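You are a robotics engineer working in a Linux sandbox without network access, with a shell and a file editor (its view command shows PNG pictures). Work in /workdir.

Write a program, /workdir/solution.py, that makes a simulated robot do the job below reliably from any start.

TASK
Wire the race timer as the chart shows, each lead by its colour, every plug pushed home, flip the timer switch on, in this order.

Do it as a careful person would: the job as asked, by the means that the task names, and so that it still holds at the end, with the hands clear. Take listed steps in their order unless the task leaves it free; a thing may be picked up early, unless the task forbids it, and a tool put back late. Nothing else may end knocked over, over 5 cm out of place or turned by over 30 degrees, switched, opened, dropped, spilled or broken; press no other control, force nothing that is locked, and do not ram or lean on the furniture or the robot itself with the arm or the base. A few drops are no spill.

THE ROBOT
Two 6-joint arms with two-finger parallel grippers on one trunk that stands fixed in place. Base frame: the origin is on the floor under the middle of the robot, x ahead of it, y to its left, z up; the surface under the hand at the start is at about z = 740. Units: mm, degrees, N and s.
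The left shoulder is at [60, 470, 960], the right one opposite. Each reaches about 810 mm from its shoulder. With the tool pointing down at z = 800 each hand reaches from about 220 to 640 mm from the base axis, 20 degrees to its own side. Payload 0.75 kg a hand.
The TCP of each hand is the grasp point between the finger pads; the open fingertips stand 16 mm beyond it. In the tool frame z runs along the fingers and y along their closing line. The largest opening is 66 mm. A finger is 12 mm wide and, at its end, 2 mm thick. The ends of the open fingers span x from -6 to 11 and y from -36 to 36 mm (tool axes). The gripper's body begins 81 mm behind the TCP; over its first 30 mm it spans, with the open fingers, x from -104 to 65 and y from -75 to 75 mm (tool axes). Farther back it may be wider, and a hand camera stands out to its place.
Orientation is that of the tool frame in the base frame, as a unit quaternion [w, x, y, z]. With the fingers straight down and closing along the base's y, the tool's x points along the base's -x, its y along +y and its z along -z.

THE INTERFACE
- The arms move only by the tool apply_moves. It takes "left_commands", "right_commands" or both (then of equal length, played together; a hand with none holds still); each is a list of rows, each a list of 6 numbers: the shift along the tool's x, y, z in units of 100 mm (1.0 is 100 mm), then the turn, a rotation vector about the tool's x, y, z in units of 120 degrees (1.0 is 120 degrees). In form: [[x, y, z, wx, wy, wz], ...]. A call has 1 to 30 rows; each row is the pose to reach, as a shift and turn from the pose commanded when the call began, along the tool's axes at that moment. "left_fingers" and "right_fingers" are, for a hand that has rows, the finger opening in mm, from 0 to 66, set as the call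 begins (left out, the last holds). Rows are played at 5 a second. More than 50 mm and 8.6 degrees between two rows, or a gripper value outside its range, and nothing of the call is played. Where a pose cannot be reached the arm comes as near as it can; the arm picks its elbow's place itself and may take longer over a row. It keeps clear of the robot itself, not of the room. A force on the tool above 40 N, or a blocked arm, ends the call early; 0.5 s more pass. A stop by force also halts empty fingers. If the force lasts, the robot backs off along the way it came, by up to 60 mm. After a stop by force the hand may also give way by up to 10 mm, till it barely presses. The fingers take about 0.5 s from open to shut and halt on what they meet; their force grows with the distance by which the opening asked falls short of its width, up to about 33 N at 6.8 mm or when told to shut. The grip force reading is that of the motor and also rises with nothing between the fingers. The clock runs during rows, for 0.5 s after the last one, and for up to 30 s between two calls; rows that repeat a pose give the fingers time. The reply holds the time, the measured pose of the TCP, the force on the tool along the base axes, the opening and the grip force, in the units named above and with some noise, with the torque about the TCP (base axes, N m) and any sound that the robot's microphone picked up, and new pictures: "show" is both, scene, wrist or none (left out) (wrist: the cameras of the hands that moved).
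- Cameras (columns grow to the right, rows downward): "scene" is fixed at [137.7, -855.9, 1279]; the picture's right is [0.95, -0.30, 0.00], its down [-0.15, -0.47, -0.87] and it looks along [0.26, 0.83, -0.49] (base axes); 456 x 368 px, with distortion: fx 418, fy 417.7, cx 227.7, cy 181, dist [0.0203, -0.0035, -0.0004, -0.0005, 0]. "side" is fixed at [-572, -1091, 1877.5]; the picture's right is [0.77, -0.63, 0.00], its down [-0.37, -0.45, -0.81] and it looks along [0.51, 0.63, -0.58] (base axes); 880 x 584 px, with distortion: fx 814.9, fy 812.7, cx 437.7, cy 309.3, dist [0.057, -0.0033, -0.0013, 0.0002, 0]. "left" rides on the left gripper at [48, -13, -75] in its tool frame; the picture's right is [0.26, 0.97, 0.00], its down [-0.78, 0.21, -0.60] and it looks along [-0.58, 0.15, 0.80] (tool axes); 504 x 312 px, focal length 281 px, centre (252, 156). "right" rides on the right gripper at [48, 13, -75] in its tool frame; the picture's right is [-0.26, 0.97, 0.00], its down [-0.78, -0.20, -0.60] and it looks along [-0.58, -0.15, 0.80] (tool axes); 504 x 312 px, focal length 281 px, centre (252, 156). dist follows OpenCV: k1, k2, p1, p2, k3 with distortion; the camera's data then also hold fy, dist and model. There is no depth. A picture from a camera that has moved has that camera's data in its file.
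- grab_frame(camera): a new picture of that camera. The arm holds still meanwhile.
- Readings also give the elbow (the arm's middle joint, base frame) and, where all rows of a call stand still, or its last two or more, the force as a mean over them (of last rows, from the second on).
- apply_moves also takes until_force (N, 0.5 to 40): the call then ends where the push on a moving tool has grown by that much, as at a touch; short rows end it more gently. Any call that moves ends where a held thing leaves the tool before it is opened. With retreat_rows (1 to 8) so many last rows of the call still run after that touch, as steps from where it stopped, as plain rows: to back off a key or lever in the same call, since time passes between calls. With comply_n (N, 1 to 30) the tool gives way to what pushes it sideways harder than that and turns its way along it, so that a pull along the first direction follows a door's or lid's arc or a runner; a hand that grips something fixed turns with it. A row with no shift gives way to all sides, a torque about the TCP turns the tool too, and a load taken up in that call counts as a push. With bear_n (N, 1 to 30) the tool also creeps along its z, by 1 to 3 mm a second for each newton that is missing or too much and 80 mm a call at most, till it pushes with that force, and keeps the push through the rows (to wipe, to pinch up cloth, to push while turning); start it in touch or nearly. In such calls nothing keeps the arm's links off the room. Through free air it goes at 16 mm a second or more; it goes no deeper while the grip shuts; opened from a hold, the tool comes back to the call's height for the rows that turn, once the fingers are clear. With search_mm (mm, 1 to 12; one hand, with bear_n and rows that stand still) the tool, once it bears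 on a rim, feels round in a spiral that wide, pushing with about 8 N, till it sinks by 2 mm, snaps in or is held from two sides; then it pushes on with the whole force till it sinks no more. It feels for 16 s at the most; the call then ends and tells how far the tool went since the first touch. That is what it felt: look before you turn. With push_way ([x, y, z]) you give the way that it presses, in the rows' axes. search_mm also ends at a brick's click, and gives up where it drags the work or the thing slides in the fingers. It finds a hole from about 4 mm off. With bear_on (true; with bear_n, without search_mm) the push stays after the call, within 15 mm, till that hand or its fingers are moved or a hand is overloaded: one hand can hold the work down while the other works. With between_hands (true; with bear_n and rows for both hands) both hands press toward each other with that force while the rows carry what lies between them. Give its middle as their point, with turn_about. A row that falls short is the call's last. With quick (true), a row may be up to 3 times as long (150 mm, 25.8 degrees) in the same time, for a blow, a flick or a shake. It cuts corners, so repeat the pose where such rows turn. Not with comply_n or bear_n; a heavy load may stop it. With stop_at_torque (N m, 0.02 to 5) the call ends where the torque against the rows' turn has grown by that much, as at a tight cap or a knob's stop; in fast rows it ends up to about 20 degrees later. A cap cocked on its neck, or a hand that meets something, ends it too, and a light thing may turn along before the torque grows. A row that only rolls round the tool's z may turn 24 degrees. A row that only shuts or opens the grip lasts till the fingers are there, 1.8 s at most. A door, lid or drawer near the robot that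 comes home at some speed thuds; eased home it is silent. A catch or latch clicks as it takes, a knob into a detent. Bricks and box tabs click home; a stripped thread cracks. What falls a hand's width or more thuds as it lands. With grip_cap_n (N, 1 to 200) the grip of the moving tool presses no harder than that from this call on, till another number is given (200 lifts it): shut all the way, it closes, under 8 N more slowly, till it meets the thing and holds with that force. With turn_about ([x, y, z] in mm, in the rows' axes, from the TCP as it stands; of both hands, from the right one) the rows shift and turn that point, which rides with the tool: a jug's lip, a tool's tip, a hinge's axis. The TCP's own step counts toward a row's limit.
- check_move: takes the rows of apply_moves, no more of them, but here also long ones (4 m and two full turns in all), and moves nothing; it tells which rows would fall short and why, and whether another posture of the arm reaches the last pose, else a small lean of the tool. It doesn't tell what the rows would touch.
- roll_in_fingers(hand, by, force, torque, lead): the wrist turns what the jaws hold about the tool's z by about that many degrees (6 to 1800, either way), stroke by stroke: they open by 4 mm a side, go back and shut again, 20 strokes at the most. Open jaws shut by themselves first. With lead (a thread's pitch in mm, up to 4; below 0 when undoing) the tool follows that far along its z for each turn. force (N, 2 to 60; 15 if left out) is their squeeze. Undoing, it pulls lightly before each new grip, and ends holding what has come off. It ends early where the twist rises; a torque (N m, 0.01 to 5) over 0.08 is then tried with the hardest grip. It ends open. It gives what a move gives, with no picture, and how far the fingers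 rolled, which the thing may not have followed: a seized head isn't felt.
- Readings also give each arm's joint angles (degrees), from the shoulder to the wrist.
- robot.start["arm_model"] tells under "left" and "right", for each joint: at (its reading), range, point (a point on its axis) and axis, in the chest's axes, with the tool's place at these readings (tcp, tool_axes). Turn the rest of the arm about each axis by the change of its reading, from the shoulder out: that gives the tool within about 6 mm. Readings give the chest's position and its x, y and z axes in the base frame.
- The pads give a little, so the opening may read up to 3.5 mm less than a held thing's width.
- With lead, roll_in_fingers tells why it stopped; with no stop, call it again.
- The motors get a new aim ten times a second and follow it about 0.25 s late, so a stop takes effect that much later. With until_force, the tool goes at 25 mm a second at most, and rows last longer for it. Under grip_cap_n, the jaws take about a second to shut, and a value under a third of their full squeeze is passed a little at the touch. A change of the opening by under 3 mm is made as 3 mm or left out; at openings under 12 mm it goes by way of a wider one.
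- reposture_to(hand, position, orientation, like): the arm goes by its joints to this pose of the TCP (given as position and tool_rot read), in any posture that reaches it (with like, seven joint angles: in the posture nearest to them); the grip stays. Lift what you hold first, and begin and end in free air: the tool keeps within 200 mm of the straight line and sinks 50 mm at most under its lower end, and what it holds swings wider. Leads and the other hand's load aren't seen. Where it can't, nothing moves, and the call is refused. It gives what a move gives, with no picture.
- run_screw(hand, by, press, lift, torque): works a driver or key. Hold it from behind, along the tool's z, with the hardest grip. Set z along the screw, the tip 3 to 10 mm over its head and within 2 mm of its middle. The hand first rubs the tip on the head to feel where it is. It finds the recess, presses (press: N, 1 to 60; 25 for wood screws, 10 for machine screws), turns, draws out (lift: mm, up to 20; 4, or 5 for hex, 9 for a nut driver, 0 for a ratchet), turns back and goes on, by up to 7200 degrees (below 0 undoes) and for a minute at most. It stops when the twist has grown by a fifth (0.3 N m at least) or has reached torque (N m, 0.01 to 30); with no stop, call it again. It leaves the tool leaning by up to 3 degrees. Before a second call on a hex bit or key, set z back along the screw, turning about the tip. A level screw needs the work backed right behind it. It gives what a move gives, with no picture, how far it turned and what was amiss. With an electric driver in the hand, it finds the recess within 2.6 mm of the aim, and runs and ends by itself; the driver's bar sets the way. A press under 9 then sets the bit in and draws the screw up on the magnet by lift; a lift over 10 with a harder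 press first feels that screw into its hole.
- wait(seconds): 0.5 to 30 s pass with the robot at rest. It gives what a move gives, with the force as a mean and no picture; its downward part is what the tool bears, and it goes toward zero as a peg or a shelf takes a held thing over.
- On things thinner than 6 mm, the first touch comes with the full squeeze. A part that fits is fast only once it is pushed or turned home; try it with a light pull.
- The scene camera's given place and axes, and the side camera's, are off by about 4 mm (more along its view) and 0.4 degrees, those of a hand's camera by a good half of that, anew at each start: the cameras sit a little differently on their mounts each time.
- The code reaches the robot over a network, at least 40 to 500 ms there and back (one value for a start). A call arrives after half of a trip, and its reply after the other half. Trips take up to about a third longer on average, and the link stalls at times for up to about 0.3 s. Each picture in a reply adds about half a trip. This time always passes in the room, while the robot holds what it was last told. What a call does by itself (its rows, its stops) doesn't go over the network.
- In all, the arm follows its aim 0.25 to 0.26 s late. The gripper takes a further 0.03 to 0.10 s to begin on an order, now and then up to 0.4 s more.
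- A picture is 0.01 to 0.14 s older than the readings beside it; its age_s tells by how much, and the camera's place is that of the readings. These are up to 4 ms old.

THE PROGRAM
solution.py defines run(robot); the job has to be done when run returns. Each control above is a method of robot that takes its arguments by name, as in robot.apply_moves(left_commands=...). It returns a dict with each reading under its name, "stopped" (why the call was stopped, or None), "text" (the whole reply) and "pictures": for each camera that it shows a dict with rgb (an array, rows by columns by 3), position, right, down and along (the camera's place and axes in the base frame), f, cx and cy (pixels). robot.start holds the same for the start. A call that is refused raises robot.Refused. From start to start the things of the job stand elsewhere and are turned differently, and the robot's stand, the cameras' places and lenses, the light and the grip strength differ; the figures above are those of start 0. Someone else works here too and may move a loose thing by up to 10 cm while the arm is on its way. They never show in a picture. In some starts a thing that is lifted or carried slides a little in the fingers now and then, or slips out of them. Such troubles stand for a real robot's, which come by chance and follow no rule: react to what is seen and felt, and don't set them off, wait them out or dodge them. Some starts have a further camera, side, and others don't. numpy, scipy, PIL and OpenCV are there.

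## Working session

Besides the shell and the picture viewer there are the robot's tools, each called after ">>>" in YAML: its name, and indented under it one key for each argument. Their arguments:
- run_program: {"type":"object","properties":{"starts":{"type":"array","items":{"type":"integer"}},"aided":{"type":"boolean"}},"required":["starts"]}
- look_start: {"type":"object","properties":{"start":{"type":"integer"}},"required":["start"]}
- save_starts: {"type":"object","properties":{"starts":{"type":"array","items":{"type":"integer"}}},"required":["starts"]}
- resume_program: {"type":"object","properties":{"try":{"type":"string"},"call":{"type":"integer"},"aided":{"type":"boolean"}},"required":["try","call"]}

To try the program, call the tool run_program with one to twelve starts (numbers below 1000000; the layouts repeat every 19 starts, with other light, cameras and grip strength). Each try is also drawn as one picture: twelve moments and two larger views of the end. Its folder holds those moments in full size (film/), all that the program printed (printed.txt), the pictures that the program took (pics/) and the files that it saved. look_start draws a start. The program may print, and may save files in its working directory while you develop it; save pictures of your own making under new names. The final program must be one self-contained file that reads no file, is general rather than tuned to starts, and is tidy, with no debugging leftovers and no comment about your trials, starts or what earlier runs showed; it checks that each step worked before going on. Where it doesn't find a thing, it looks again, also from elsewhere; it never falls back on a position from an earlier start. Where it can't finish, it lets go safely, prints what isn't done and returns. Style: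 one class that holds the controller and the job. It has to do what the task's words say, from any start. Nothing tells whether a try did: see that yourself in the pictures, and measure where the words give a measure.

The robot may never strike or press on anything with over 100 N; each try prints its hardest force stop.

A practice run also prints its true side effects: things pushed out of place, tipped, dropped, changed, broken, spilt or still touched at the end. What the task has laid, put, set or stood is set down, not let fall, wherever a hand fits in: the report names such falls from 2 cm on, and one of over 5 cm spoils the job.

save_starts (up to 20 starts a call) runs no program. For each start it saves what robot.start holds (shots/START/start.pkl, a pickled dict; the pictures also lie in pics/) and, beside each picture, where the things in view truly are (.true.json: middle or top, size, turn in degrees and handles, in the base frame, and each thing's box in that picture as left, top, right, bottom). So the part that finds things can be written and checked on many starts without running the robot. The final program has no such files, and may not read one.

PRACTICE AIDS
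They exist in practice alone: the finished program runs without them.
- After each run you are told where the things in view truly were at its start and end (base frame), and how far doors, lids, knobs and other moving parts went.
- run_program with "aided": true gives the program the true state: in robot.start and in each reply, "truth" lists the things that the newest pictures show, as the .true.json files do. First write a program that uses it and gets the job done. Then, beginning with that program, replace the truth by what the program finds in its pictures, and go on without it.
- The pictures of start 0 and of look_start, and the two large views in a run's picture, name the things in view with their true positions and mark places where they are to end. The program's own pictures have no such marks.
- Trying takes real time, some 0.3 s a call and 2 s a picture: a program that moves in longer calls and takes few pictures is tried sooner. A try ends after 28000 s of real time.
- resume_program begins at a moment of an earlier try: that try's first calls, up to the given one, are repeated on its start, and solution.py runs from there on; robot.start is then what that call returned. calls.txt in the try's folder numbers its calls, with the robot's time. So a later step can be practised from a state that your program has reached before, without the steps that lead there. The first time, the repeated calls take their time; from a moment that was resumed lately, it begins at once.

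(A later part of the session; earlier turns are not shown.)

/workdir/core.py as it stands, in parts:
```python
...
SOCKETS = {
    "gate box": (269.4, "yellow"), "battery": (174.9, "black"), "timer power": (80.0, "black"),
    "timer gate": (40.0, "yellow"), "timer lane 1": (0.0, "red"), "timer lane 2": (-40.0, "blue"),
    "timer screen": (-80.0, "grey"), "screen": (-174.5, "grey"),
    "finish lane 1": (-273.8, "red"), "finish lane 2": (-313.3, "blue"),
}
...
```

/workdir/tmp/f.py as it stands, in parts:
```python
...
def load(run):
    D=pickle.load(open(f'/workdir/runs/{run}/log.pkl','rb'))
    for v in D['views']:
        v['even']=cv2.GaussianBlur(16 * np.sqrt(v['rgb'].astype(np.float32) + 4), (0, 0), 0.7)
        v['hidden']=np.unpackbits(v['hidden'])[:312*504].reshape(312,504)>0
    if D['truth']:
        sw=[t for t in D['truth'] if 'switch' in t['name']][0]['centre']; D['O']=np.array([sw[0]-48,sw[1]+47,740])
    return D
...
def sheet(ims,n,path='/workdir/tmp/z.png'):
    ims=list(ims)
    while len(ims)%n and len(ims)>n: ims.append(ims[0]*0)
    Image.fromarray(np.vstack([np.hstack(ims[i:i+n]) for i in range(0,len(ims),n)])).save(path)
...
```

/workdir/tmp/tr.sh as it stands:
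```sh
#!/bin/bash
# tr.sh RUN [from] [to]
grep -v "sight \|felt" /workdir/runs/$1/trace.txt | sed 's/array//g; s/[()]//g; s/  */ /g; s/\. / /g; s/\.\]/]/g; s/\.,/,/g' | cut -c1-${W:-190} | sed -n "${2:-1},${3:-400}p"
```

```bash
cd /workdir; grep -h "CHECK" runs/019_*/trace.txt | sed 's/^[^]]*\] CHECK //; s/  */ /g' | awk '{print}' | sort | awk '{printf "%s | ", $0} NR%3==0{print ""}' | cut -c1-200; grep -h KNOB runs/019_*/trace.txt
```

```text
battery 0.2 fit 0.92 [-14. 0.1 0. ] | battery 0.2 fit 0.94 [-13. 0.1 0. ] | battery 0.2 fit 0.98 [-14. 0.1 1. ] | 
battery 0.4 fit 0.92 [-13. 0.1 0. ] | battery 0.5 fit 0.92 [-14. -0.9 -1. ] | battery 0.5 fit 0.94 [-14. 0.1 0. ] | 
battery 0.5 fit 0.98 [-14. -0.9 -1. ] | battery 0.7 fit 0.95 [-14. 0.1 0. ] | battery 0.8 fit 1.00 [-14. 0.1 0. ] | 
battery 0.9 fit 1.00 [-14. 0.1 0. ] | battery 1.4 fit 0.97 [-17. -0.9 0. ] | battery 1.7 fit 0.59 [-12. -21.9 -30. ] | 
battery 1.7 fit 0.94 [-17. -0.9 0. ] | battery inf fit 0.14 [-140. -283.9 -34. ] | battery inf fit 0.20 [-38. -4.9 -33. ] | 
battery inf fit 0.29 [ -96. -113.9 -27. ] | finish lane 1 -0.0 fit 0.98 [-11. -1.2 0. ] | finish lane 1 -0.1 fit 0.98 [-11. -1.2 0. ] | 
finish lane 1 -0.6 fit 1.00 [-11. -1.2 0. ] | finish lane 1 -0.7 fit 0.98 [-11. -1.2 0. ] | finish lane 1 0.0 fit 0.97 [-11. -1.2 0. ] | 
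finish lane 1 0.0 fit 0.98 [-11. -1.2 0. ] | finish lane 1 0.2 fit 0.98 [-11. -1.2 0. ] | finish lane 1 0.5 fit 0.94 [-11. -1.2 0. ] | 
finish lane 1 0.8 fit 0.80 [-12. -1.2 0. ] | finish lane 1 0.9 fit 0.80 [-12. -1.2 0. ] | finish lane 1 0.9 fit 0.91 [-13. -1.2 0. ] | 
finish lane 1 1.0 fit 0.82 [-12. -1.2 0. ] | finish lane 1 1.0 fit 0.91 [-13. -1.2 0. ] | finish lane 1 1.2 fit 0.94 [-12. -1.2 0. ] | 
finish lane 1 inf fit 0.26 [-28. -34.2 -33. ] | finish lane 2 -0.0 fit 0.92 [-11. -1.7 0. ] | finish lane 2 -0.2 fit 0.92 [-11. -1.7 0. ] | 
finish lane 2 -0.4 fit 0.89 [-11. -1.7 0. ] | finish lane 2 -0.4 fit 0.92 [-11. -1.7 0. ] | finish lane 2 -0.4 fit 0.94 [-12. -1.7 0. ] | 
finish lane 2 -0.6 fit 0.88 [-11. -1.7 0. ] | finish lane 2 -0.6 fit 0.88 [-11. -1.7 0. ] | finish lane 2 -0.6 fit 0.97 [-11. -1.7 0. ] | 
finish lane 2 0.1 fit 0.98 [-11. -1.7 0. ] | finish lane 2 0.3 fit 0.86 [-12. -1.7 0. ] | finish lane 2 0.3 fit 0.92 [-11. -1.7 0. ] | 
finish lane 2 0.3 fit 0.92 [-12. -1.7 0. ] | finish lane 2 0.4 fit 0.85 [-12. -1.7 0. ] | finish lane 2 0.4 fit 0.91 [-11. -1.7 0. ] | 
finish lane 2 0.6 fit 0.91 [-11. -1.7 0. ] | finish lane 2 0.7 fit 1.00 [-12. -1.7 0. ] | finish lane 2 0.9 fit 0.94 [-12. -1.7 0. ] | 
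gate box -0.0 fit 0.77 [-11. 0.6 0. ] | gate box -0.0 fit 0.94 [-11. 0.6 0. ] | gate box -0.0 fit 1.00 [-11. 0.6 0. ] | 
gate box -0.1 fit 0.97 [-11. 0.6 0. ] | gate box 0.2 fit 0.94 [-11. 0.6 0. ] | gate box 0.3 fit 0.98 [-11. 0.6 0. ] | 
gate box 0.4 fit 0.98 [-11. 0.6 0. ] | gate box 0.4 fit 1.00 [-11. 0.6 0. ] | gate box 0.6 fit 0.94 [-11. 0.6 0. ] | 
gate box 0.6 fit 0.98 [-12. 0.6 0. ] | gate box 0.6 fit 1.00 [-11. 0.6 0. ] | gate box 0.7 fit 1.00 [-11. 0.6 0. ] | 
gate box 0.9 fit 0.98 [-12. 0.6 0. ] | gate box 1.4 fit 0.98 [-12. 0.6 0. ] | gate box 1.4 fit 0.98 [-12. 0.6 0. ] | 
gate box 1.7 fit 1.00 [-13. 0.6 0. ] | gate box 1.8 fit 0.98 [-13. 0.6 0. ] | screen -0.0 fit 1.00 [-14. -0.5 1. ] | 
screen -0.3 fit 0.99 [-14. -0.5 1. ] | screen 0.3 fit 0.99 [-14. -0.5 0. ] | screen 0.8 fit 0.93 [-14. -0.5 0. ] | 
screen 0.8 fit 0.95 [-14. -0.5 0. ] | screen 0.8 fit 0.97 [-14. -0.5 0. ] | screen 1.1 fit 0.96 [-14. 0.5 0. ] | 
screen 1.4 fit 0.95 [-15. 1.5 0. ] | screen inf fit 0.18 [-53. 56.5 -32. ] | screen inf fit 0.23 [-14. 93.5 -1. ] | 
timer gate -0.0 fit 0.91 [-11. 0. 0.] | timer gate 0.0 fit 0.83 [-11. 0. 0.] | timer gate 0.3 fit 0.79 [-11. 0. 0.] | 
timer gate 0.3 fit 0.98 [-11. 0. 0.] | timer gate 0.4 fit 0.86 [-11. 0. 0.] | timer gate 0.4 fit 0.88 [-11. 0. 0.] | 
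timer gate 0.4 fit 0.95 [-11. 0. 0.] | timer gate 0.4 fit 0.98 [-11. 0. 0.] | timer gate 0.4 fit 1.00 [-11. 0. 0.] | 
timer gate 0.4 fit 1.00 [-11. 0. 0.] | timer gate 0.5 fit 0.97 [-11. 0. 0.] | timer gate 0.5 fit 0.98 [-11. 0. 0.] | 
timer gate 0.6 fit 0.83 [-11. 0. 0.] | timer gate 0.6 fit 1.00 [-11. 0. 0.] | timer gate 2.2 fit 0.95 [-13. 0. 0.] | 
timer gate 2.2 fit 0.97 [-13. 0. 0.] | timer lane 1 -0.1 fit 1.00 [-11. 0. 0.] | timer lane 1 -0.1 fit 1.00 [-11. 0. 0.] | 
timer lane 1 0.0 fit 0.98 [-11. 0. 0.] | timer lane 1 0.0 fit 1.00 [-11. 0. 0.] | timer lane 1 0.1 fit 1.00 [-11. 0. 0.] | 
timer lane 1 0.1 fit 1.00 [-11. 0. 0.] | timer lane 1 0.2 fit 1.00 [-11. 0. 0.] | timer lane 1 0.4 fit 1.00 [-11. 0. 0.] | 
timer lane 1 0.7 fit 1.00 [-11. 0. 0.] | timer lane 1 0.7 fit 1.00 [-11. 0. 0.] | timer lane 1 0.8 fit 0.98 [-11. 0. 0.] | 
timer lane 1 0.8 fit 1.00 [-11. 0. 0.] | timer lane 1 0.9 fit 1.00 [-11. 0. 0.] | timer lane 1 1.0 fit 0.98 [-11. 0. 0.] | 
timer lane 1 1.1 fit 1.00 [-11. 0. 0.] | timer lane 2 0.0 fit 1.00 [-11. 0. 0.] | timer lane 2 0.1 fit 0.95 [-11. 0. 0.] | 
timer lane 2 0.1 fit 1.00 [-11. 0. 0.] | timer lane 2 0.1 fit 1.00 [-11. 0. 0.] | timer lane 2 0.2 fit 0.98 [-11. 0. 0.] | 
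timer lane 2 0.3 fit 1.00 [-11. 0. 0.] | timer lane 2 0.3 fit 1.00 [-11. 0. 0.] | timer lane 2 0.3 fit 1.00 [-11. 0. 0.] | 
timer lane 2 0.3 fit 1.00 [-11. 0. 0.] | timer lane 2 0.4 fit 0.83 [-11. 0. 0.] | timer lane 2 0.4 fit 1.00 [-11. 0. 0.] | 
timer lane 2 0.4 fit 1.00 [-11. 0. 0.] | timer lane 2 0.4 fit 1.00 [-11. 0. 0.] | timer lane 2 0.5 fit 1.00 [-11. 0. 0.] | 
timer lane 2 0.9 fit 0.85 [-12. 0. 0.] | timer lane 2 1.0 fit 0.82 [-12. 0. 0.] | timer lane 2 2.9 fit 1.00 [-14. 0. 0.] | 
timer power 0.3 fit 0.86 [-13. 0. 0.] | timer power 0.3 fit 1.00 [-13. 0. 0.] | timer power 0.3 fit 1.00 [-13. 0. 0.] | 
timer power 0.3 fit 1.00 [-14. 1. 1.] | timer power 0.4 fit 1.00 [-14. 0. 1.] | timer power 0.5 fit 1.00 [-14. 0. 1.] | 
timer power 0.6 fit 1.00 [-14. 0. 0.] | timer power 0.8 fit 1.00 [-13. 0. 0.] | timer power 0.9 fit 1.00 [-13. 0. 0.] | 
timer power 1.5 fit 0.86 [-14. -1. -1.] | timer power 1.9 fit 0.74 [-14. -1. -1.] | timer power 2.4 fit 0.97 [-16. 1. 0.] | 
timer power inf fit 0.11 [-96. -19. -27.] | timer power inf fit 0.14 [-12. 73. -30.] | timer power inf fit 0.14 [-140. -189. -34.] | 
timer power inf fit 0.14 [-70. 7. -33.] | timer power inf fit 0.20 [-13. 95. 0.] | timer screen -0.1 fit 0.76 [-14. 0. 0.] | 
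timer screen -2.3 fit 0.57 [-15. 2. 0.] | timer screen 0.1 fit 0.87 [-14. 0. 0.] | timer screen 0.2 fit 0.71 [-14. 0. 0.] | 
timer screen 0.5 fit 0.89 [-14. 0. 0.] | timer screen 0.9 fit 0.79 [-14. 0. -1.] | timer screen 1.2 fit 0.85 [-14. 1. -1.] | 
timer screen 1.2 fit 0.87 [-14. 1. -1.] | timer screen 1.4 fit 0.63 [-15. 2. 0.] | timer screen 1.4 fit 0.76 [-14. -1. -1.] | 
timer screen 2.4 fit 0.86 [-14. 0. 0.] | timer screen None fit 0.36 [-19. 4. -2.] | 
[1370 #661 v199] KNOB right -47.5 [0.0]
[1392 #674 v200] KNOB right -62.5 [15.0]
[964 #506 v173] KNOB right -47.0 [0.0]
[984 #519 v174] KNOB right -62.2 [15.0]
[868 #431 v139] KNOB right -47.2 [0.0]
[888 #444 v140] KNOB right -62.5 [15.0]
[1043 #570 v176] KNOB right -47.2 [0.0]
[1063 #583 v177] KNOB right -62.2 [15.0]
[1042 #528 v149] KNOB right -47.5 [0.0]
[1062 #541 v150] KNOB right -62.5 [15.0]
```

```bash
cd /workdir/tmp; cat f.py; cat > t14.py <<'E'
# when did seated plugs move?
from f import *
for run in sys.argv[1:]:
    D=pickle.load(open(f'../runs/{run}/log.pkl','rb')); sw=[t for t in D['truth'] if 'switch' in t['name']][0]['centre']; O=np.array([sw[0]-48,sw[1]+47,740])
    state={}; print('==',run)
    for i,v in enumerate(D['views']):
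        for name,(y,c) in SOCKETS.items():
            P=[np.array(t['centre'])-O for t in v['truth'] or [] if t['name']==c+' plug']
            near=[p for p in P if abs(p[1]-y)<8 and p[0]>-25 and abs(p[2]-40)<6]
            if near:
                x=near[0][0]
                if name in state and state[name][0] is not None and abs(state[name][0]-x)>=2: print(f"  {name}: x {state[name][0]:.0f} (t{state[name][1]:.0f}) -> {x:.0f} at v{i} t{v['clock']:.0f} #{v['call']} {v['tag']}")
                state[name]=(x,v['clock'],i)
            elif name in state and state[name][0] is not None:
                others=[n for n in SOCKETS if SOCKETS[n][1]==c and n!=name][0]
                if len(P)==2:
                    print(f"  {name}: OUT between t{state[name][1]:.0f} v{state[name][2]} and v{i} t{v['clock']:.0f} #{v['call']} {v['tag']}",P); state[name]=(None,0,0)
E
python t14.py 019_start{40,41,43,46,48,49,50}; ls ../runs/019_start42
```

```text
import sys; sys.path.insert(0,'/workdir')
from core import *; import pickle, time
from PIL import Image
np.set_printoptions(precision=1,suppress=True,linewidth=200)
def load(run):
    D=pickle.load(open(f'/workdir/runs/{run}/log.pkl','rb'))
    for v in D['views']:
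        v['even']=cv2.GaussianBlur(16 * np.sqrt(v['rgb'].astype(np.float32) + 4), (0, 0), 0.7)
        v['hidden']=np.unpackbits(v['hidden'])[:312*504].reshape(312,504)>0
    if D['truth']:
        sw=[t for t in D['truth'] if 'switch' in t['name']][0]['centre']; D['O']=np.array([sw[0]-48,sw[1]+47,740])
    return D
def draw(v,colour,P,z=4,h=62):
    c=project(v,P[:3,3]); M=np.array([[z,0,-z*(c[0]-h)],[0,z,-z*(c[1]-h)]])
    im=cv2.warpAffine((255*(v['rgb']/255.)**.7).astype(np.uint8),M,(int(2*h*z),int(2*h*z)),flags=cv2.INTER_CUBIC)
    pts=plug_edges(colour,place(inverse(P),v['pose'][:3,3]))[0]
    for u in project(v,place(P,np.vstack([pts[::2],[(13+PLUGS[colour][1],0,0)]]))): cv2.circle(im,tuple(np.round(M@np.r_[u,1]).astype(int)),1,(255,0,255),-1)
    return im
def sheet(ims,n,path='/workdir/tmp/z.png'):
    ims=list(ims)
    while len(ims)%n and len(ims)>n: ims.append(ims[0]*0)
    Image.fromarray(np.vstack([np.hstack(ims[i:i+n]) for i in range(0,len(ims),n)])).save(path)
COL={'red':(255,0,0),'blue':(0,80,255),'yellow':(255,220,0),'black':(255,0,255),'grey':(0,255,0)}
def boxes(v,cam=None):
    cam=v['pose'] if cam is None else cam
    im=(255*(v['rgb']/255.)**.7).astype(np.uint8); im[v['hidden']]//=2
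    for u in project(v,np.vstack([box_edges(cam,4)[0]]+[socket_place(n) for n in SOCKETS]),cam):
        if abs(u).max()<1e3: cv2.circle(im,tuple(np.round(u).astype(int)),1,(255,0,255),-1)
    return im
== 019_start40
  battery: OUT between t258 v39 and v40 t278 #128 look [array([-111.,  151.,    7.]), array([-16.,  78.,  40.])]
  timer power: x -14 (t258) -> -16 at v40 t278 #128 look
  timer power: OUT between t300 v43 and v44 t314 #142 sight_socket [array([-127., -184.,   13.]), array([-143., -166.,    8.])]
  screen: OUT between t997 v132 and v133 t1008 #466 sight_socket [array([-15., -78.,  40.]), array([ -53., -118.,    8.])]
== 019_start41
  timer power: OUT between t428 v74 and v75 t436 #218 pick [array([-13., 175.,  40.]), array([-19.,  82.,  46.])]
== 019_start43
  battery: OUT between t523 v71 and v72 t534 #255 sight_socket [array([ -9., 174.,   9.]), array([-152.,  206.,   13.])]
  timer power: OUT between t523 v71 and v72 t534 #255 sight_socket [array([ -9., 174.,   9.]), array([-152.,  206.,   13.])]
== 019_start46
  screen: OUT between t465 v68 and v69 t517 #229 look [array([-121., -243.,   13.]), array([-151., -123.,   15.])]
  battery: OUT between t774 v103 and v104 t812 #360 look [array([-101.,   47.,   19.]), array([-199.,   -4.,   22.])]
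  timer power: OUT between t774 v103 and v104 t812 #360 look [array([-101.,   47.,   19.]), array([-199.,   -4.,   22.])]
  finish lane 1: x -11 (t774) -> -13 at v104 t812 #360 look
  finish lane 1: x -13 (t812) -> -15 at v105 t831 #367 look
  timer lane 2: x -14 (t1097) -> -11 at v142 t1116 #501 standing_out
  finish lane 1: x -14 (t1132) -> -20 at v147 t1143 #515 look
  finish lane 1: OUT between t1164 v149 and v150 t1169 #526 pick [array([-11.,   0.,  40.]), array([ -27., -308.,    7.])]
== 019_start48
== 019_start49
  timer gate: x -11 (t562) -> -13 at v91 t579 #300 look
  battery: x -13 (t746) -> -17 at v119 t764 #401 look
  timer power: OUT between t746 v118 and v119 t764 #401 look [array([-17., 174.,  40.]), array([-90.,  83.,  11.])]
  gate box: x -11 (t784) -> -13 at v123 t804 #423 look
== 019_start50
  timer screen: x -14 (t859) -> -18 at v115 t867 #427 sight_socket
calls.txt
film
film.png
insp1.pkl
insp2.pkl
pics
printed.txt
s1.pkl
s10.pkl
s11.pkl
s12.pkl
s13.pkl
s14.pkl
s15.pkl
s16.pkl
s17.pkl
s18.pkl
s19.pkl
s2.pkl
s20.pkl
s21.pkl
s22.pkl
s23.pkl
s24.pkl
s25.pkl
s26.pkl
s27.pkl
s28.pkl
s29.pkl
s3.pkl
s30.pkl
s31.pkl
s32.pkl
s33.pkl
s34.pkl
s35.pkl
s36.pkl
s37.pkl
s38.pkl
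s39.pkl
s4.pkl
s5.pkl
s6.pkl
s7.pkl
s8.pkl
s9.pkl
solution.py
trace.txt
```

```bash
cd /workdir; tmp/tr.sh 019_start40 | grep -v "CHECK.*fit [01].[6-9]\|CHECK.*fit 1.00"
```

```text
[83 #41 v19] STEP 1 black
[83 #41 v19] pick right t 8 lean 0 -> None cost 7.1 q 0.98 crowd 0.0 [-178.3 -167.4] 82
[101 #50 v22] held w 11.9 fit 1.00 0.92 0.97 rise -1.5 Fz 11 grip [-0.6 -0.2 0.6] truth [-180, -167, 42], -9.0, 90
[114 #55 v22] put [-200 40] 87
[114 #55 v22] STEP 2 black
[114 #55 v22] pick left t 14 lean 0 -> battery cost 1.1 q 0.80 crowd 0.0 [-200 40] 87
[136 #65 v25] held w 11.8 fit 1.00 0.85 0.86 rise -1.8 Fz 5 grip [-1 -0.1 0.7] truth [-201, 42, 44], -3.0, 90
[136 #65 v25] draw [-207.8 -244.9] [[-200 , 39.8], [-200 , 254.9]] -> [-203.8 -30.1]
[175 #80 v28] push A 1.8 10:3.1-1.2,-5 14:5.8-0.9,-6 18:9.4S-0.8,-11 
[178 #83 v29] IN battery [-13 , 0.1, 0 ], -1.0, 89
[178 #83 v29] STEP 3 black
[182 #85 v30] pick left t 20 lean 0 -> timer power cost 1.0 q 0.98 crowd 0.0 [-211.5 15.1] -122
[202 #94 v33] held w 11.8 fit 1.00 0.98 0.85 rise -2.0 Fz 4 grip [ 0.9 -0.1 1.2] truth [-213, 19, 45], 148.0, 89
[236 #107 v35] push B 1.5 10:3.5-1.0,-4 14:5.1-1.2,-9 18:9.3S-0.9,-11 
[240 #110 v36] IN timer power [-14, 1, 1], -2.0, 88
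[240 #110 v36] STEP 4 grey
[240 #110 v36] pick left t 14 lean 0 -> None cost 6.5 q 0.91 crowd 0.2 [-139.1 101.5] -98
[258 #119 v39] held w 17.1 fit 0.96 0.83 0.80 rise 2.1 Fz 10 grip [ 0.8 -2.6 1.5] truth [-135, 107, 47], 173.0, 90
[262 #120 v39] #120 261.8 l aim-read [0 0 0] true [-123.4 43.3 44.5] F [5.1, -4.9, -2.5] w 16.9 stopped in row 10 left hand: the arm was blocked; the commanded pose is now the measured
[262 #120 v39] SETBACK the left arm was stopped on its way
[267 #122 v39] #122 266.8 l aim-read [0 0 0] true [-121.5 13 64.6] F [0.0, 2.4, -0.4] w 16.9 stopped in row 9 left hand: the arm was blocked; the commanded pose is now the measured 
[273 #126 v39] STEP 5 grey
[278 #128 v40] pick right t 8 lean 10 -> screen cost 3.8 q 0.87 crowd 0.6 [-120.8 9.5] -67
[300 #138 v43] held w 16.9 fit 0.89 0.68 0.80 rise -0.1 Fz 12 grip [ 0.7 -2.1 1.2] truth [-120, 12, 43], -153.0, 90
[300 #138 v43] draw [-89.3 369.6] [[-200 , -68.1], [-200 , -334.5]] -> [-164.9 -51.7]
[335 #151 v45] push A 1.8 10:3.81.0,-7 14:8.2S0.5,-6 
[339 #154 v46] IN screen [-14 , -0.5, 0 ], 0.0, 91
[339 #154 v46] STEP 6 grey
[342 #156 v47] pick right t 20 lean 0 -> timer screen cost 3.4 q 0.90 crowd 2.5 [-199.1 -24.2] 116
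[366 #165 v50] held w 18.3 fit 0.96 0.76 0.99 rise -0.9 Fz 8 grip [-3.7 0.2 0.2] truth [-202, -28, 40], 25.0, 90
[396 #177 v52] push B 1.3 10:2.92.2,-5 14:6.7S0.8,-8 
[400 #180 v53] IN timer screen [-14, 0, 0], 0.0, 91
[400 #180 v53] STEP 7 yellow
[400 #180 v53] pick left t 20 lean 0 -> gate box cost 2.3 q 0.98 crowd 1.5 [-127.7 176.8] 98
[422 #190 v56] held w 11.9 fit 0.95 0.94 0.80 rise -0.3 Fz 6 grip [ 6.7 -0.2 -0.1] truth [-136, 176, 45], 1.0, 89
[422 #190 v56] draw [ -64.9 -210.3] [[-200 , 233.4], [-200 , 389.4]] -> [-115.9 -11.9]
[445 #199 v59] SETBACK the yellow plug has slipped in the fingers
[460 #205 v59] put [-165 240] 101
[464 #208 v59] STEP 8 yellow
[464 #208 v59] pick left t 20 lean 0 -> gate box cost 0.3 q 0.80 crowd 0.0 [-165 240] 101
[480 #217 v62] held w 11.9 fit 0.98 1.00 0.88 rise -1.0 Fz 5 grip [ 9.3 0 -0.1] truth [-157, 262, 42], -28.0, 88
[491 #222 v62] put [-200 200] 82
[491 #222 v62] STEP 9 yellow
[491 #222 v62] pick left t 20 lean 0 -> gate box cost 0.6 q 0.80 crowd 0.0 [-200 200] 82
[507 #231 v65] held w 11.8 fit 0.97 0.98 0.86 rise -1.8 Fz 10 grip [6.8 0 0.1] truth [-192, 221, 43], -29.0, 88
[507 #231 v65] draw [-115.9 -11.9] [[-200 , 222.1], [-200 , 269.4]] -> [-115.9 -11.9]
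[539 #244 v67] push A 1.6 10:7.1-1.2,-3 14:10.10.7,-10 18:14.5S-0.3,-14 
[543 #247 v68] IN gate box [-11 , -0.4, 0 ], 1.0, 90
[543 #247 v68] STEP 10 yellow
[547 #249 v69] pick left t 20 lean 0 -> timer gate cost 1.5 q 0.99 crowd 0.5 [-136.4 -0 ] -63
[565 #258 v72] held w 11.9 fit 1.00 0.94 0.83 rise -0.4 Fz 6 grip [-2.4 -0.4 0.6] truth [-154, 4, 44], -154.0, 89
[598 #272 v75] push B 3.9 10:8.50.8,-3 14:14.1S1.0,-5 
[601 #275 v76] IN timer gate [-11, 0, 0], 0.0, 90
[601 #275 v76] STEP 11 blue
[601 #275 v76] pick right t 14 lean 0 -> finish lane 2 cost 3.8 q 1.00 crowd 0.5 [ -62.4 -502 ] -89
[624 #285 v79] held w 11.9 fit 0.88 0.89 0.83 rise -0.7 Fz 11 grip [3.2 0.2 0.2] truth [ -63, -477, 39], 179.0, 91
[624 #285 v79] draw [-87.4 -55 ] [[-200 , -513.3], [-200 , -513.3]] -> [-93.7 -86.3]
[682 #310 v87] push A -0.2 10:4.5-1.8,-2 14:8.0-0.2,-7 18:12.8S-1.1,-8 
[686 #313 v88] IN finish lane 2 [-11 , -1.7, 0 ], 0.0, 90
[686 #313 v88] STEP 12 blue
[689 #315 v89] pick right t 20 lean 0 -> timer lane 2 cost 0.7 q 0.97 crowd 0.3 [ -84.1 -108.3] 78
[707 #324 v92] held w 11.9 fit 0.98 0.91 0.92 rise -0.6 Fz 9 grip [-0.7 -0.1 0.8] truth [ -88, -108, 38], -12.0, 89
[738 #336 v94] push B 7.5 10:9.31.2,-6 14:14.0S0.6,-10 
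[741 #339 v95] IN timer lane 2 [-11, 0, 0], 1.0, 90
[741 #339 v95] STEP 13 red
[741 #339 v95] pick right t 14 lean 10 -> finish lane 1 cost 3.0 q 0.99 crowd 0.0 [-184.5 -115.6] -145
[764 #349 v98] held w 11.9 fit 1.00 0.86 0.80 rise 0.0 Fz 9 grip [ 2.9 -1.7 0.2] truth [-193, -116, 44], -62.0, 92
[764 #349 v98] draw [173.8 139.7] [[-200 , -122.5], [-200 , -273.8]] -> [86.4 60.2]
[829 #375 v106] push A 4.0 10:6.9-0.4,-4 14:8.6-0.9,-8 18:13.2S-1.4,-10 
[833 #378 v107] IN finish lane 1 [-11 , -1.2, 0 ], 167.0, 90
[833 #378 v107] STEP 14 red
[837 #380 v108] pick right t 28 lean 0 -> timer lane 1 cost 0.8 q 0.97 crowd 0.0 [-90 -15.4] 73
[856 #389 v111] held w 11.8 fit 0.86 0.80 0.71 rise -0.4 Fz 7 grip [ 1.6 -0.1 0.8] truth [-91, -15, 41], -17.0, 85
[890 #403 v114] push B 4.1 10:8.10.2,-12 14:13.8S0.6,-10 
[894 #406 v115] IN timer lane 1 [-11, 0, 0], 1.0, 89
[894 #406 v115] INSPECT
[918 #422 v122] #422 918.2 l aim-read [0 0 0] true [-69.5 33.3 28 ] F [3.2, -4.0, -1.2] w 49.8 stopped in row 2 left hand: the force on the tool passed its limit at 40 N the readings
[918 #422 v122] SETBACK the left arm was stopped on its way
[926 #428 v123] CHECK timer power inf fit 0.14 [-140 -189 -34]
[929 #430 v124] CHECK battery inf fit 0.14 [-140 -283.9 -34 ]
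[931 #432 v125] STEP 15 black
[931 #432 v125] pick right t 14 lean 0 -> None cost 6.8 q 0.89 crowd 0.0 [-120.6 -169.3] 157
[940 #435 v126] SETBACK the black plug is not where it was seen
[946 #439 v126] STEP 16 black
[946 #439 v126] pick right t 14 lean 0 -> None cost 6.4 q 0.88 crowd 0.0 [-138.7 -108.7] 147
[961 #448 v129] held w 11.9 fit 0.97 0.94 0.91 rise -0.9 Fz 8 grip [-2 0.1 0.1] truth [-140, -109, 40], -121.0, 90
[974 #453 v129] put [-200 40] 88
[974 #453 v129] STEP 17 black
[974 #453 v129] pick left t 14 lean 0 -> battery cost 1.1 q 0.80 crowd 0.0 [-200 40] 88
[997 #463 v132] held w 11.8 fit 0.86 0.80 0.91 rise -2.1 Fz 7 grip [-0.1 0.3 0.1] truth [-192, 32, 39], -153.0, 91
[997 #463 v132] draw [ -77.9 -185.8] [[-200 , 39.5], [-200 , 294.9]] -> [-140.4 16.2]
[1036 #478 v135] push A 0.9 10:2.20.7,-7 14:5.10.7,-10 18:9.2S0.4,-10 
[1040 #481 v136] IN battery [-14 , 0.1, 0 ], 179.0, 91
[1040 #481 v136] STEP 18 black
[1049 #487 v139] pick left t 20 lean 0 -> timer power cost 3.8 q 0.95 crowd 5.0 [-117.1 161.2] 22
[1062 #493 v141] SETBACK the fingers came down on something at the black plug
[1068 #497 v141] STEP 19 black
[1068 #497 v141] pick left t 14 lean 0 -> timer power cost 6.0 q 0.89 crowd 4.7 [-117 161.1] 21
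[1070 #499 v142] SETBACK the black plug is not where it was seen
[1076 #503 v142] STEP 20 black
[1076 #503 v142] pick left t 8 lean 0 -> timer power cost 8.6 q 0.90 crowd 3.4 [-109 144] -23
[1092 #512 v145] held w 11.9 fit 0.95 0.79 0.86 rise -2.1 Fz 7 grip [-0.9 0.1 0.2] truth [-109, 145, 40], 64.0, 90
[1122 #525 v147] push B 1.5 10:2.50.2,-7 14:5.30.0,-10 18:9.4S-0.1,-14 
[1126 #528 v148] IN timer power [-13, 0, 0], 180.0, 91
[1126 #528 v148] INSPECT
[1165 #547 v156] CHECK timer screen -2.3 fit 0.57 [-15 2 0]
[1168 #549 v157] CHECK screen inf fit 0.18 [-53 56.5 -32 ]
[1172 #553 v159] STEP 21 grey
[1210 #576 v169] pick left t 20 lean 10 -> None cost 23.8 q 0.72 crowd 0.0 [ 51.1 117.5] -7
[1214 #578 v170] SETBACK the grey plug is not where it was seen
[1220 #582 v170] STEP 22 grey
[1267 #609 v181] pick right t 28 lean 0 -> screen cost 3.3 q 0.76 crowd 2.2 [ -51.6 -116.8] -20
[1284 #618 v184] held w 16.8 fit 0.84 0.80 0.70 rise -0.2 Fz 7 grip [-0.5 -0.1 1.4] truth [ -54, -120, 41], -108.0, 87
[1315 #632 v187] push A 0.8 10:2.6-0.4,-2 14:7.4S-0.5,-0 
[1320 #635 v188] IN screen [-14 , -0.5, 0 ], 0.0, 89
[1320 #635 v188] INSPECT
[1363 #658 v198] SWITCH
[1370 #661 v199] KNOB right -47.5 [0.0]
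[1392 #674 v200] KNOB right -62.5 [15.0]
```

```bash
cd /workdir/tmp; cat > t15.py <<'E'
# views of several runs: RUN:i,j,k ...
from f import *
ims=[]
for a in sys.argv[1:]:
    run,idx=a.split(':'); D=pickle.load(open(f'../runs/{run}/log.pkl','rb'))
    for i in map(int,idx.split(',')):
        v=D['views'][i]; im=(255*(v['rgb']/255.)**.7).astype(np.uint8)[::-1,::-1].copy(); cv2.putText(im,f"{run[-2:]} v{i} {v['tag']} {v['hand']} t{v['clock']:.0f}",(2,14),0,.5,(0,255,0)); ims.append(im)
sheet(ims,3)
E
python t15.py 019_start40:36,37,38,39,40,43 019_start41:72,73,74,75,76,82
```

```text
(no output)
```

View /workdir/tmp/z.png

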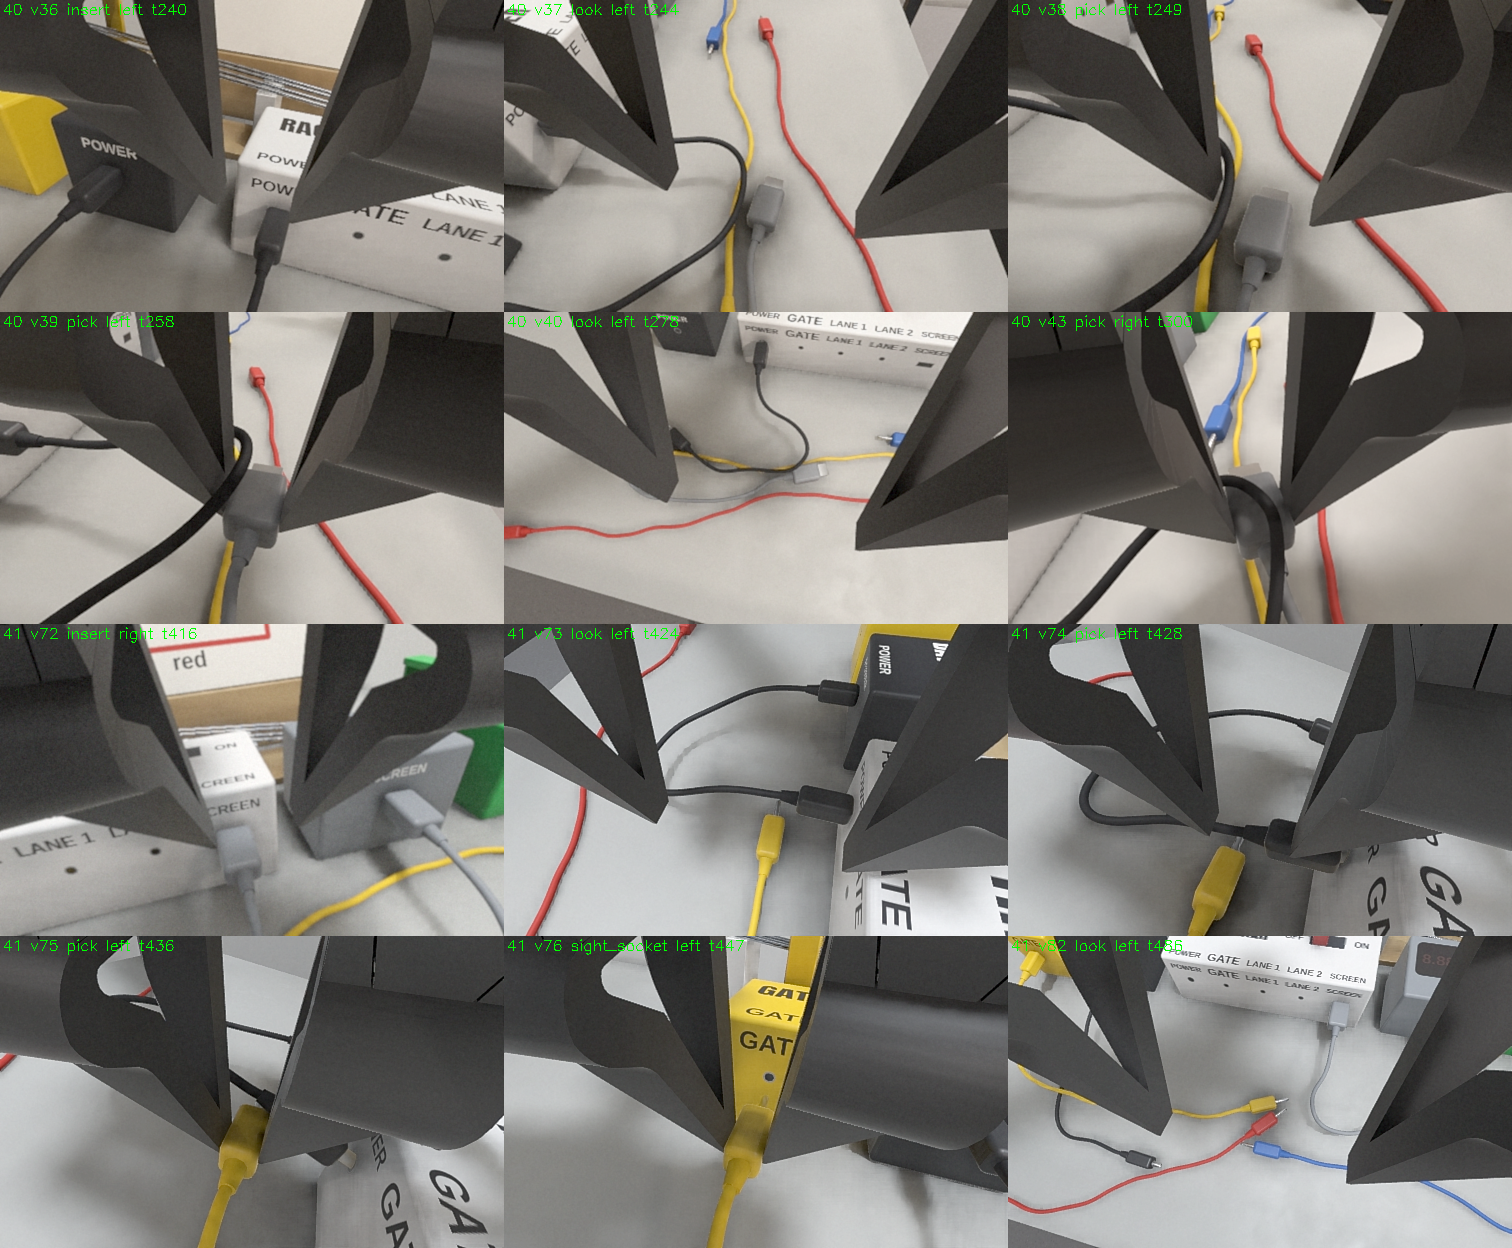

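```bash
cd /workdir; sed -i 's/grep -v "sight \\|felt"/grep -v "sight \\|felt\\|STEP\\|CHECK.*fit 0.[6-9]\\|CHECK.*fit 1.00\\|push.*S[-0-9]"/; s/| cut -c1/| sed "s\/ #[0-9]* v\/ v\/; s\/fit [0-9. ]*rise\/rise\/; s\/ lean 0\/\/" | cut -c1/' tmp/tr.sh; W=150 tmp/tr.sh 019_start43 1 62; echo; W=150 tmp/tr.sh 019_start44
```

```text
[80 v19] pick left t 20 -> None cost 11.1 q 0.94 crowd 0.0 [-125.7 457.4] 80
[103 v22] held w 16.9 rise -3.1 Fz 6 grip [4.1 0.1 0.6] truth [-129, 450, 42], -12.0, 89
[119 v22] put [-130 -120] -84
[119 v22] pick right t 20 -> screen cost 0.4 q 0.80 crowd 0.0 [-130 -120] -84
[128 v23] SETBACK the grey plug is not where it was seen
[139 v25] pick right t 20 -> screen cost 1.0 q 0.87 crowd 0.0 [-143.2 -53.8] 7
[169 v27] tipped -42 [-150 -53.5]
[169 v27] SETBACK the grey plug stood on its narrow side
[178 v28] pick right t 8 lean 10 -> screen cost 6.7 q 0.85 crowd 0.0 [-216.5 -57.4] 17
[209 v30] tipped 42 [-150 -57.2]
[209 v30] SETBACK the grey plug stood on its narrow side
[213 v30] pick right t 14 lean 10 -> None cost 7.9 q 0.99 crowd 0.0 [-237.6 -142.3] 90
[232 v33] held w 12.0 rise -1.5 Fz 6 grip [ 4.1 -1.5 -0 ] truth [-236, -142, 45], -1.0, 90
[244 v33] put [-165 0] 80
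[244 v33] pick left t 20 -> battery cost 1.2 q 0.80 crowd 0.0 [-165 0] 80
[265 v36] held w 12.0 rise 1.3 Fz 6 grip [-0.4 -1.7 0.7] truth [-163, 2, 40], -10.0, 91
[265 v36] draw [-220.9 -279.5] [[-200 , 37.3], [-200 , 214.9]] -> [-209.3 -69.9]
[304 v40] push B 2.2 10:4.9-1.1,-6 14:9.4S-1.1,-7 
[307 v41] IN battery [-13 , 0.1, 0 ], 0.0, 90
[311 v42] pick left t 20 -> timer power cost 1.2 q 0.96 crowd 0.0 [-199.8 5.9] -118
[330 v45] held w 12.0 rise -1.8 Fz 6 grip [ 1.5 0.1 -0 ] truth [-199, 9, 42], 153.0, 89
[360 v47] push A 2.6 10:5.10.4,-7 14:9.6S0.1,-9 
[364 v48] IN timer power [-13, 0, 0], -1.0, 90
[364 v48] pick right t 14 -> finish lane 2 cost 2.3 q 0.99 crowd 1.3 [-124.2 -364.6] -91
[384 v51] held w 11.7 rise -2.7 Fz 2 grip [ 3.5 -0.2 -0 ] truth [-130, -359, 44], 177.0, 90
[384 v51] draw [-79.2 38.8] [[-200 , -426.8], [-200 , -433.3]] -> [-90.2 -7.2]
[441 v59] push B 4.6 10:9.0-0.8,-3 14:11.20.5,-13 18:15.4S0.4,-15 
[444 v60] IN finish lane 2 [-11 , -1.7, 0 ], 0.0, 89
[449 v61] pick right t 20 -> timer lane 2 cost 0.2 q 0.99 crowd 0.1 [-94.5 -33.5] 55
[466 v64] held w 11.7 rise -1.5 Fz 7 grip [ 2.1 0.2 -0.4] truth [-91, -34, 42], -36.0, 89
[498 v67] push A 6.9 10:9.20.6,-10 14:13.8S0.8,-13 
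[502 v68] IN timer lane 2 [-11, 0, 0], 1.0, 90
[502 v68] pick left t 14 -> gate box cost 3.6 q 0.97 crowd 2.0 [-116.4 100 ] 96
[523 v71] held w 11.7 rise 2.2 Fz 10 grip [-0.3 -2.6 0.3] truth [-117, 103, 44], 6.0, 90
[523 v71] draw [ -80.5 -288.8] [[-200 , 183.4], [-200 , 349.4]] -> [-129.6 -54.5]
[557 v73] push B 1.3 10:7.9-2.5,1 14:11.1-1.7,-9 18:15.1S-1.3,-9 
[561 v74] IN gate box [-11 , 0.6, 0 ], 0.0, 90
[565 v75] pick left t 20 -> timer gate cost 1.2 q 0.97 crowd 0.0 [-143 -23] -76
[584 v78] held w 12.0 rise -0.8 Fz 10 grip [ 4 -0.1 -0.8] truth [-145, -21, 41], -165.0, 89
[612 v80] push A 2.0 10:8.0-0.7,-5 14:14.1S-0.2,-8 
[616 v81] IN timer gate [-11, 0, 0], -1.0, 89
[616 v81] pick left t 20 -> timer lane 1 cost 6.2 q 0.97 crowd 0.1 [-123.8 23.5] -84
[633 v84] held w 12.0 rise -1.2 Fz 9 grip [1.6 0.1 0.4] truth [-126, 24, 42], -174.0, 90
[633 v84] draw [-172.7 442.7] [[-200, -40], [-200, -40]] -> [-173.4 399.2]
[663 v86] push B 5.0 10:8.90.7,-5 14:14.4S0.1,-8 
[666 v87] IN timer lane 1 [-11, 0, 0], -1.0, 90
[673 v89] pick left t 14 -> None cost 10.7 q 0.99 crowd 0.0 [-171.3 344.5] 90
[690 v92] held w 11.7 rise -2.2 Fz 8 grip [1.8 0 0.1] truth [-174, 344, 45], 1.0, 90
[708 v92] put [-200 -80] -155
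[708 v92] pick right t 20 -> finish lane 1 cost 1.3 q 0.80 crowd 0.0 [-200 -80] -155
[742 v95] held w 12.0 rise 0.1 Fz 8 grip [ 1.7 -0.3 0.3] truth [-188, -70, 46], 145.0, 84
[798 v103] push A 3.7 10:8.1-1.6,-1 14:12.9S-1.0,-6 
[802 v104] IN finish lane 1 [-12 , -1.2, 0 ], 1.0, 89
[805 v105] pick right t 28 lean 10 -> screen cost 22.2 q 0.87 crowd 0.0 [-231.1 -34.9] 45
[837 v107] tipped -42 [-150 -30.2]
[837 v107] SETBACK the grey plug stood on its narrow side
[847 v108] pick right t 8 lean 10 -> screen cost 8.4 q 0.85 crowd 0.0 [-210.4 -52.2] 14
[878 v110] tipped 42 [-150 -48.6]
[878 v110] SETBACK the grey plug stood on its narrow side
[973 v129] pick left t 8 -> None cost 11.8 q 0.61 crowd 2.5 [-93.2 257.2] 19
[978 v130] SETBACK the grey plug is not where it was seen
[1076 v149] pick left t 14 -> None cost 14.2 q 0.65 crowd 2.6 [-92.3 254.1] 28

[84 v19] pick left t 14 -> None cost 6.7 q 0.88 crowd 0.0 [-44.1 144.2] -64
[106 v22] held w 16.8 rise -1.5 Fz 9 grip [-3.5 -0.2 0.4] truth [-49, 144, 42], -158.0, 89
[119 v22] put [-200 -40] -97
[119 v22] pick right t 20 -> screen cost 1.4 q 0.80 crowd 0.0 [-200 -40] -97
[142 v25] held w 16.8 rise -1.3 Fz 7 grip [ 0.1 -0.4 1.4] truth [-197, -42, 42], 172.0, 92
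[142 v25] draw [-156.9 241.7] [[-200 , -43.6], [-200 , -374.5]] -> [-185.8 -89.9]
[195 v32] push A 1.9 10:4.1-0.8,-4 14:8.6S-1.2,-3 
[198 v33] IN screen [-14 , -0.5, 1 ], 1.0, 87
[291 v52] pick right t 20 -> timer screen cost 1.3 q 0.65 crowd 0.0 [-169.5 -171.8] -51
[298 v53] SETBACK the grey plug is not where it was seen
[363 v66] pick right t 14 lean 10 -> timer screen cost 7.1 q 0.71 crowd 2.2 [-160.3 -177.1] -156
[384 v68] SETBACK the fingers shut to 0.0 mm on the grey plug
[440 v78] pick right t 28 -> timer screen cost 5.8 q 0.71 crowd 0.0 [-165.8 -174.7] -54
[446 v79] SETBACK the grey plug is not where it was seen
```

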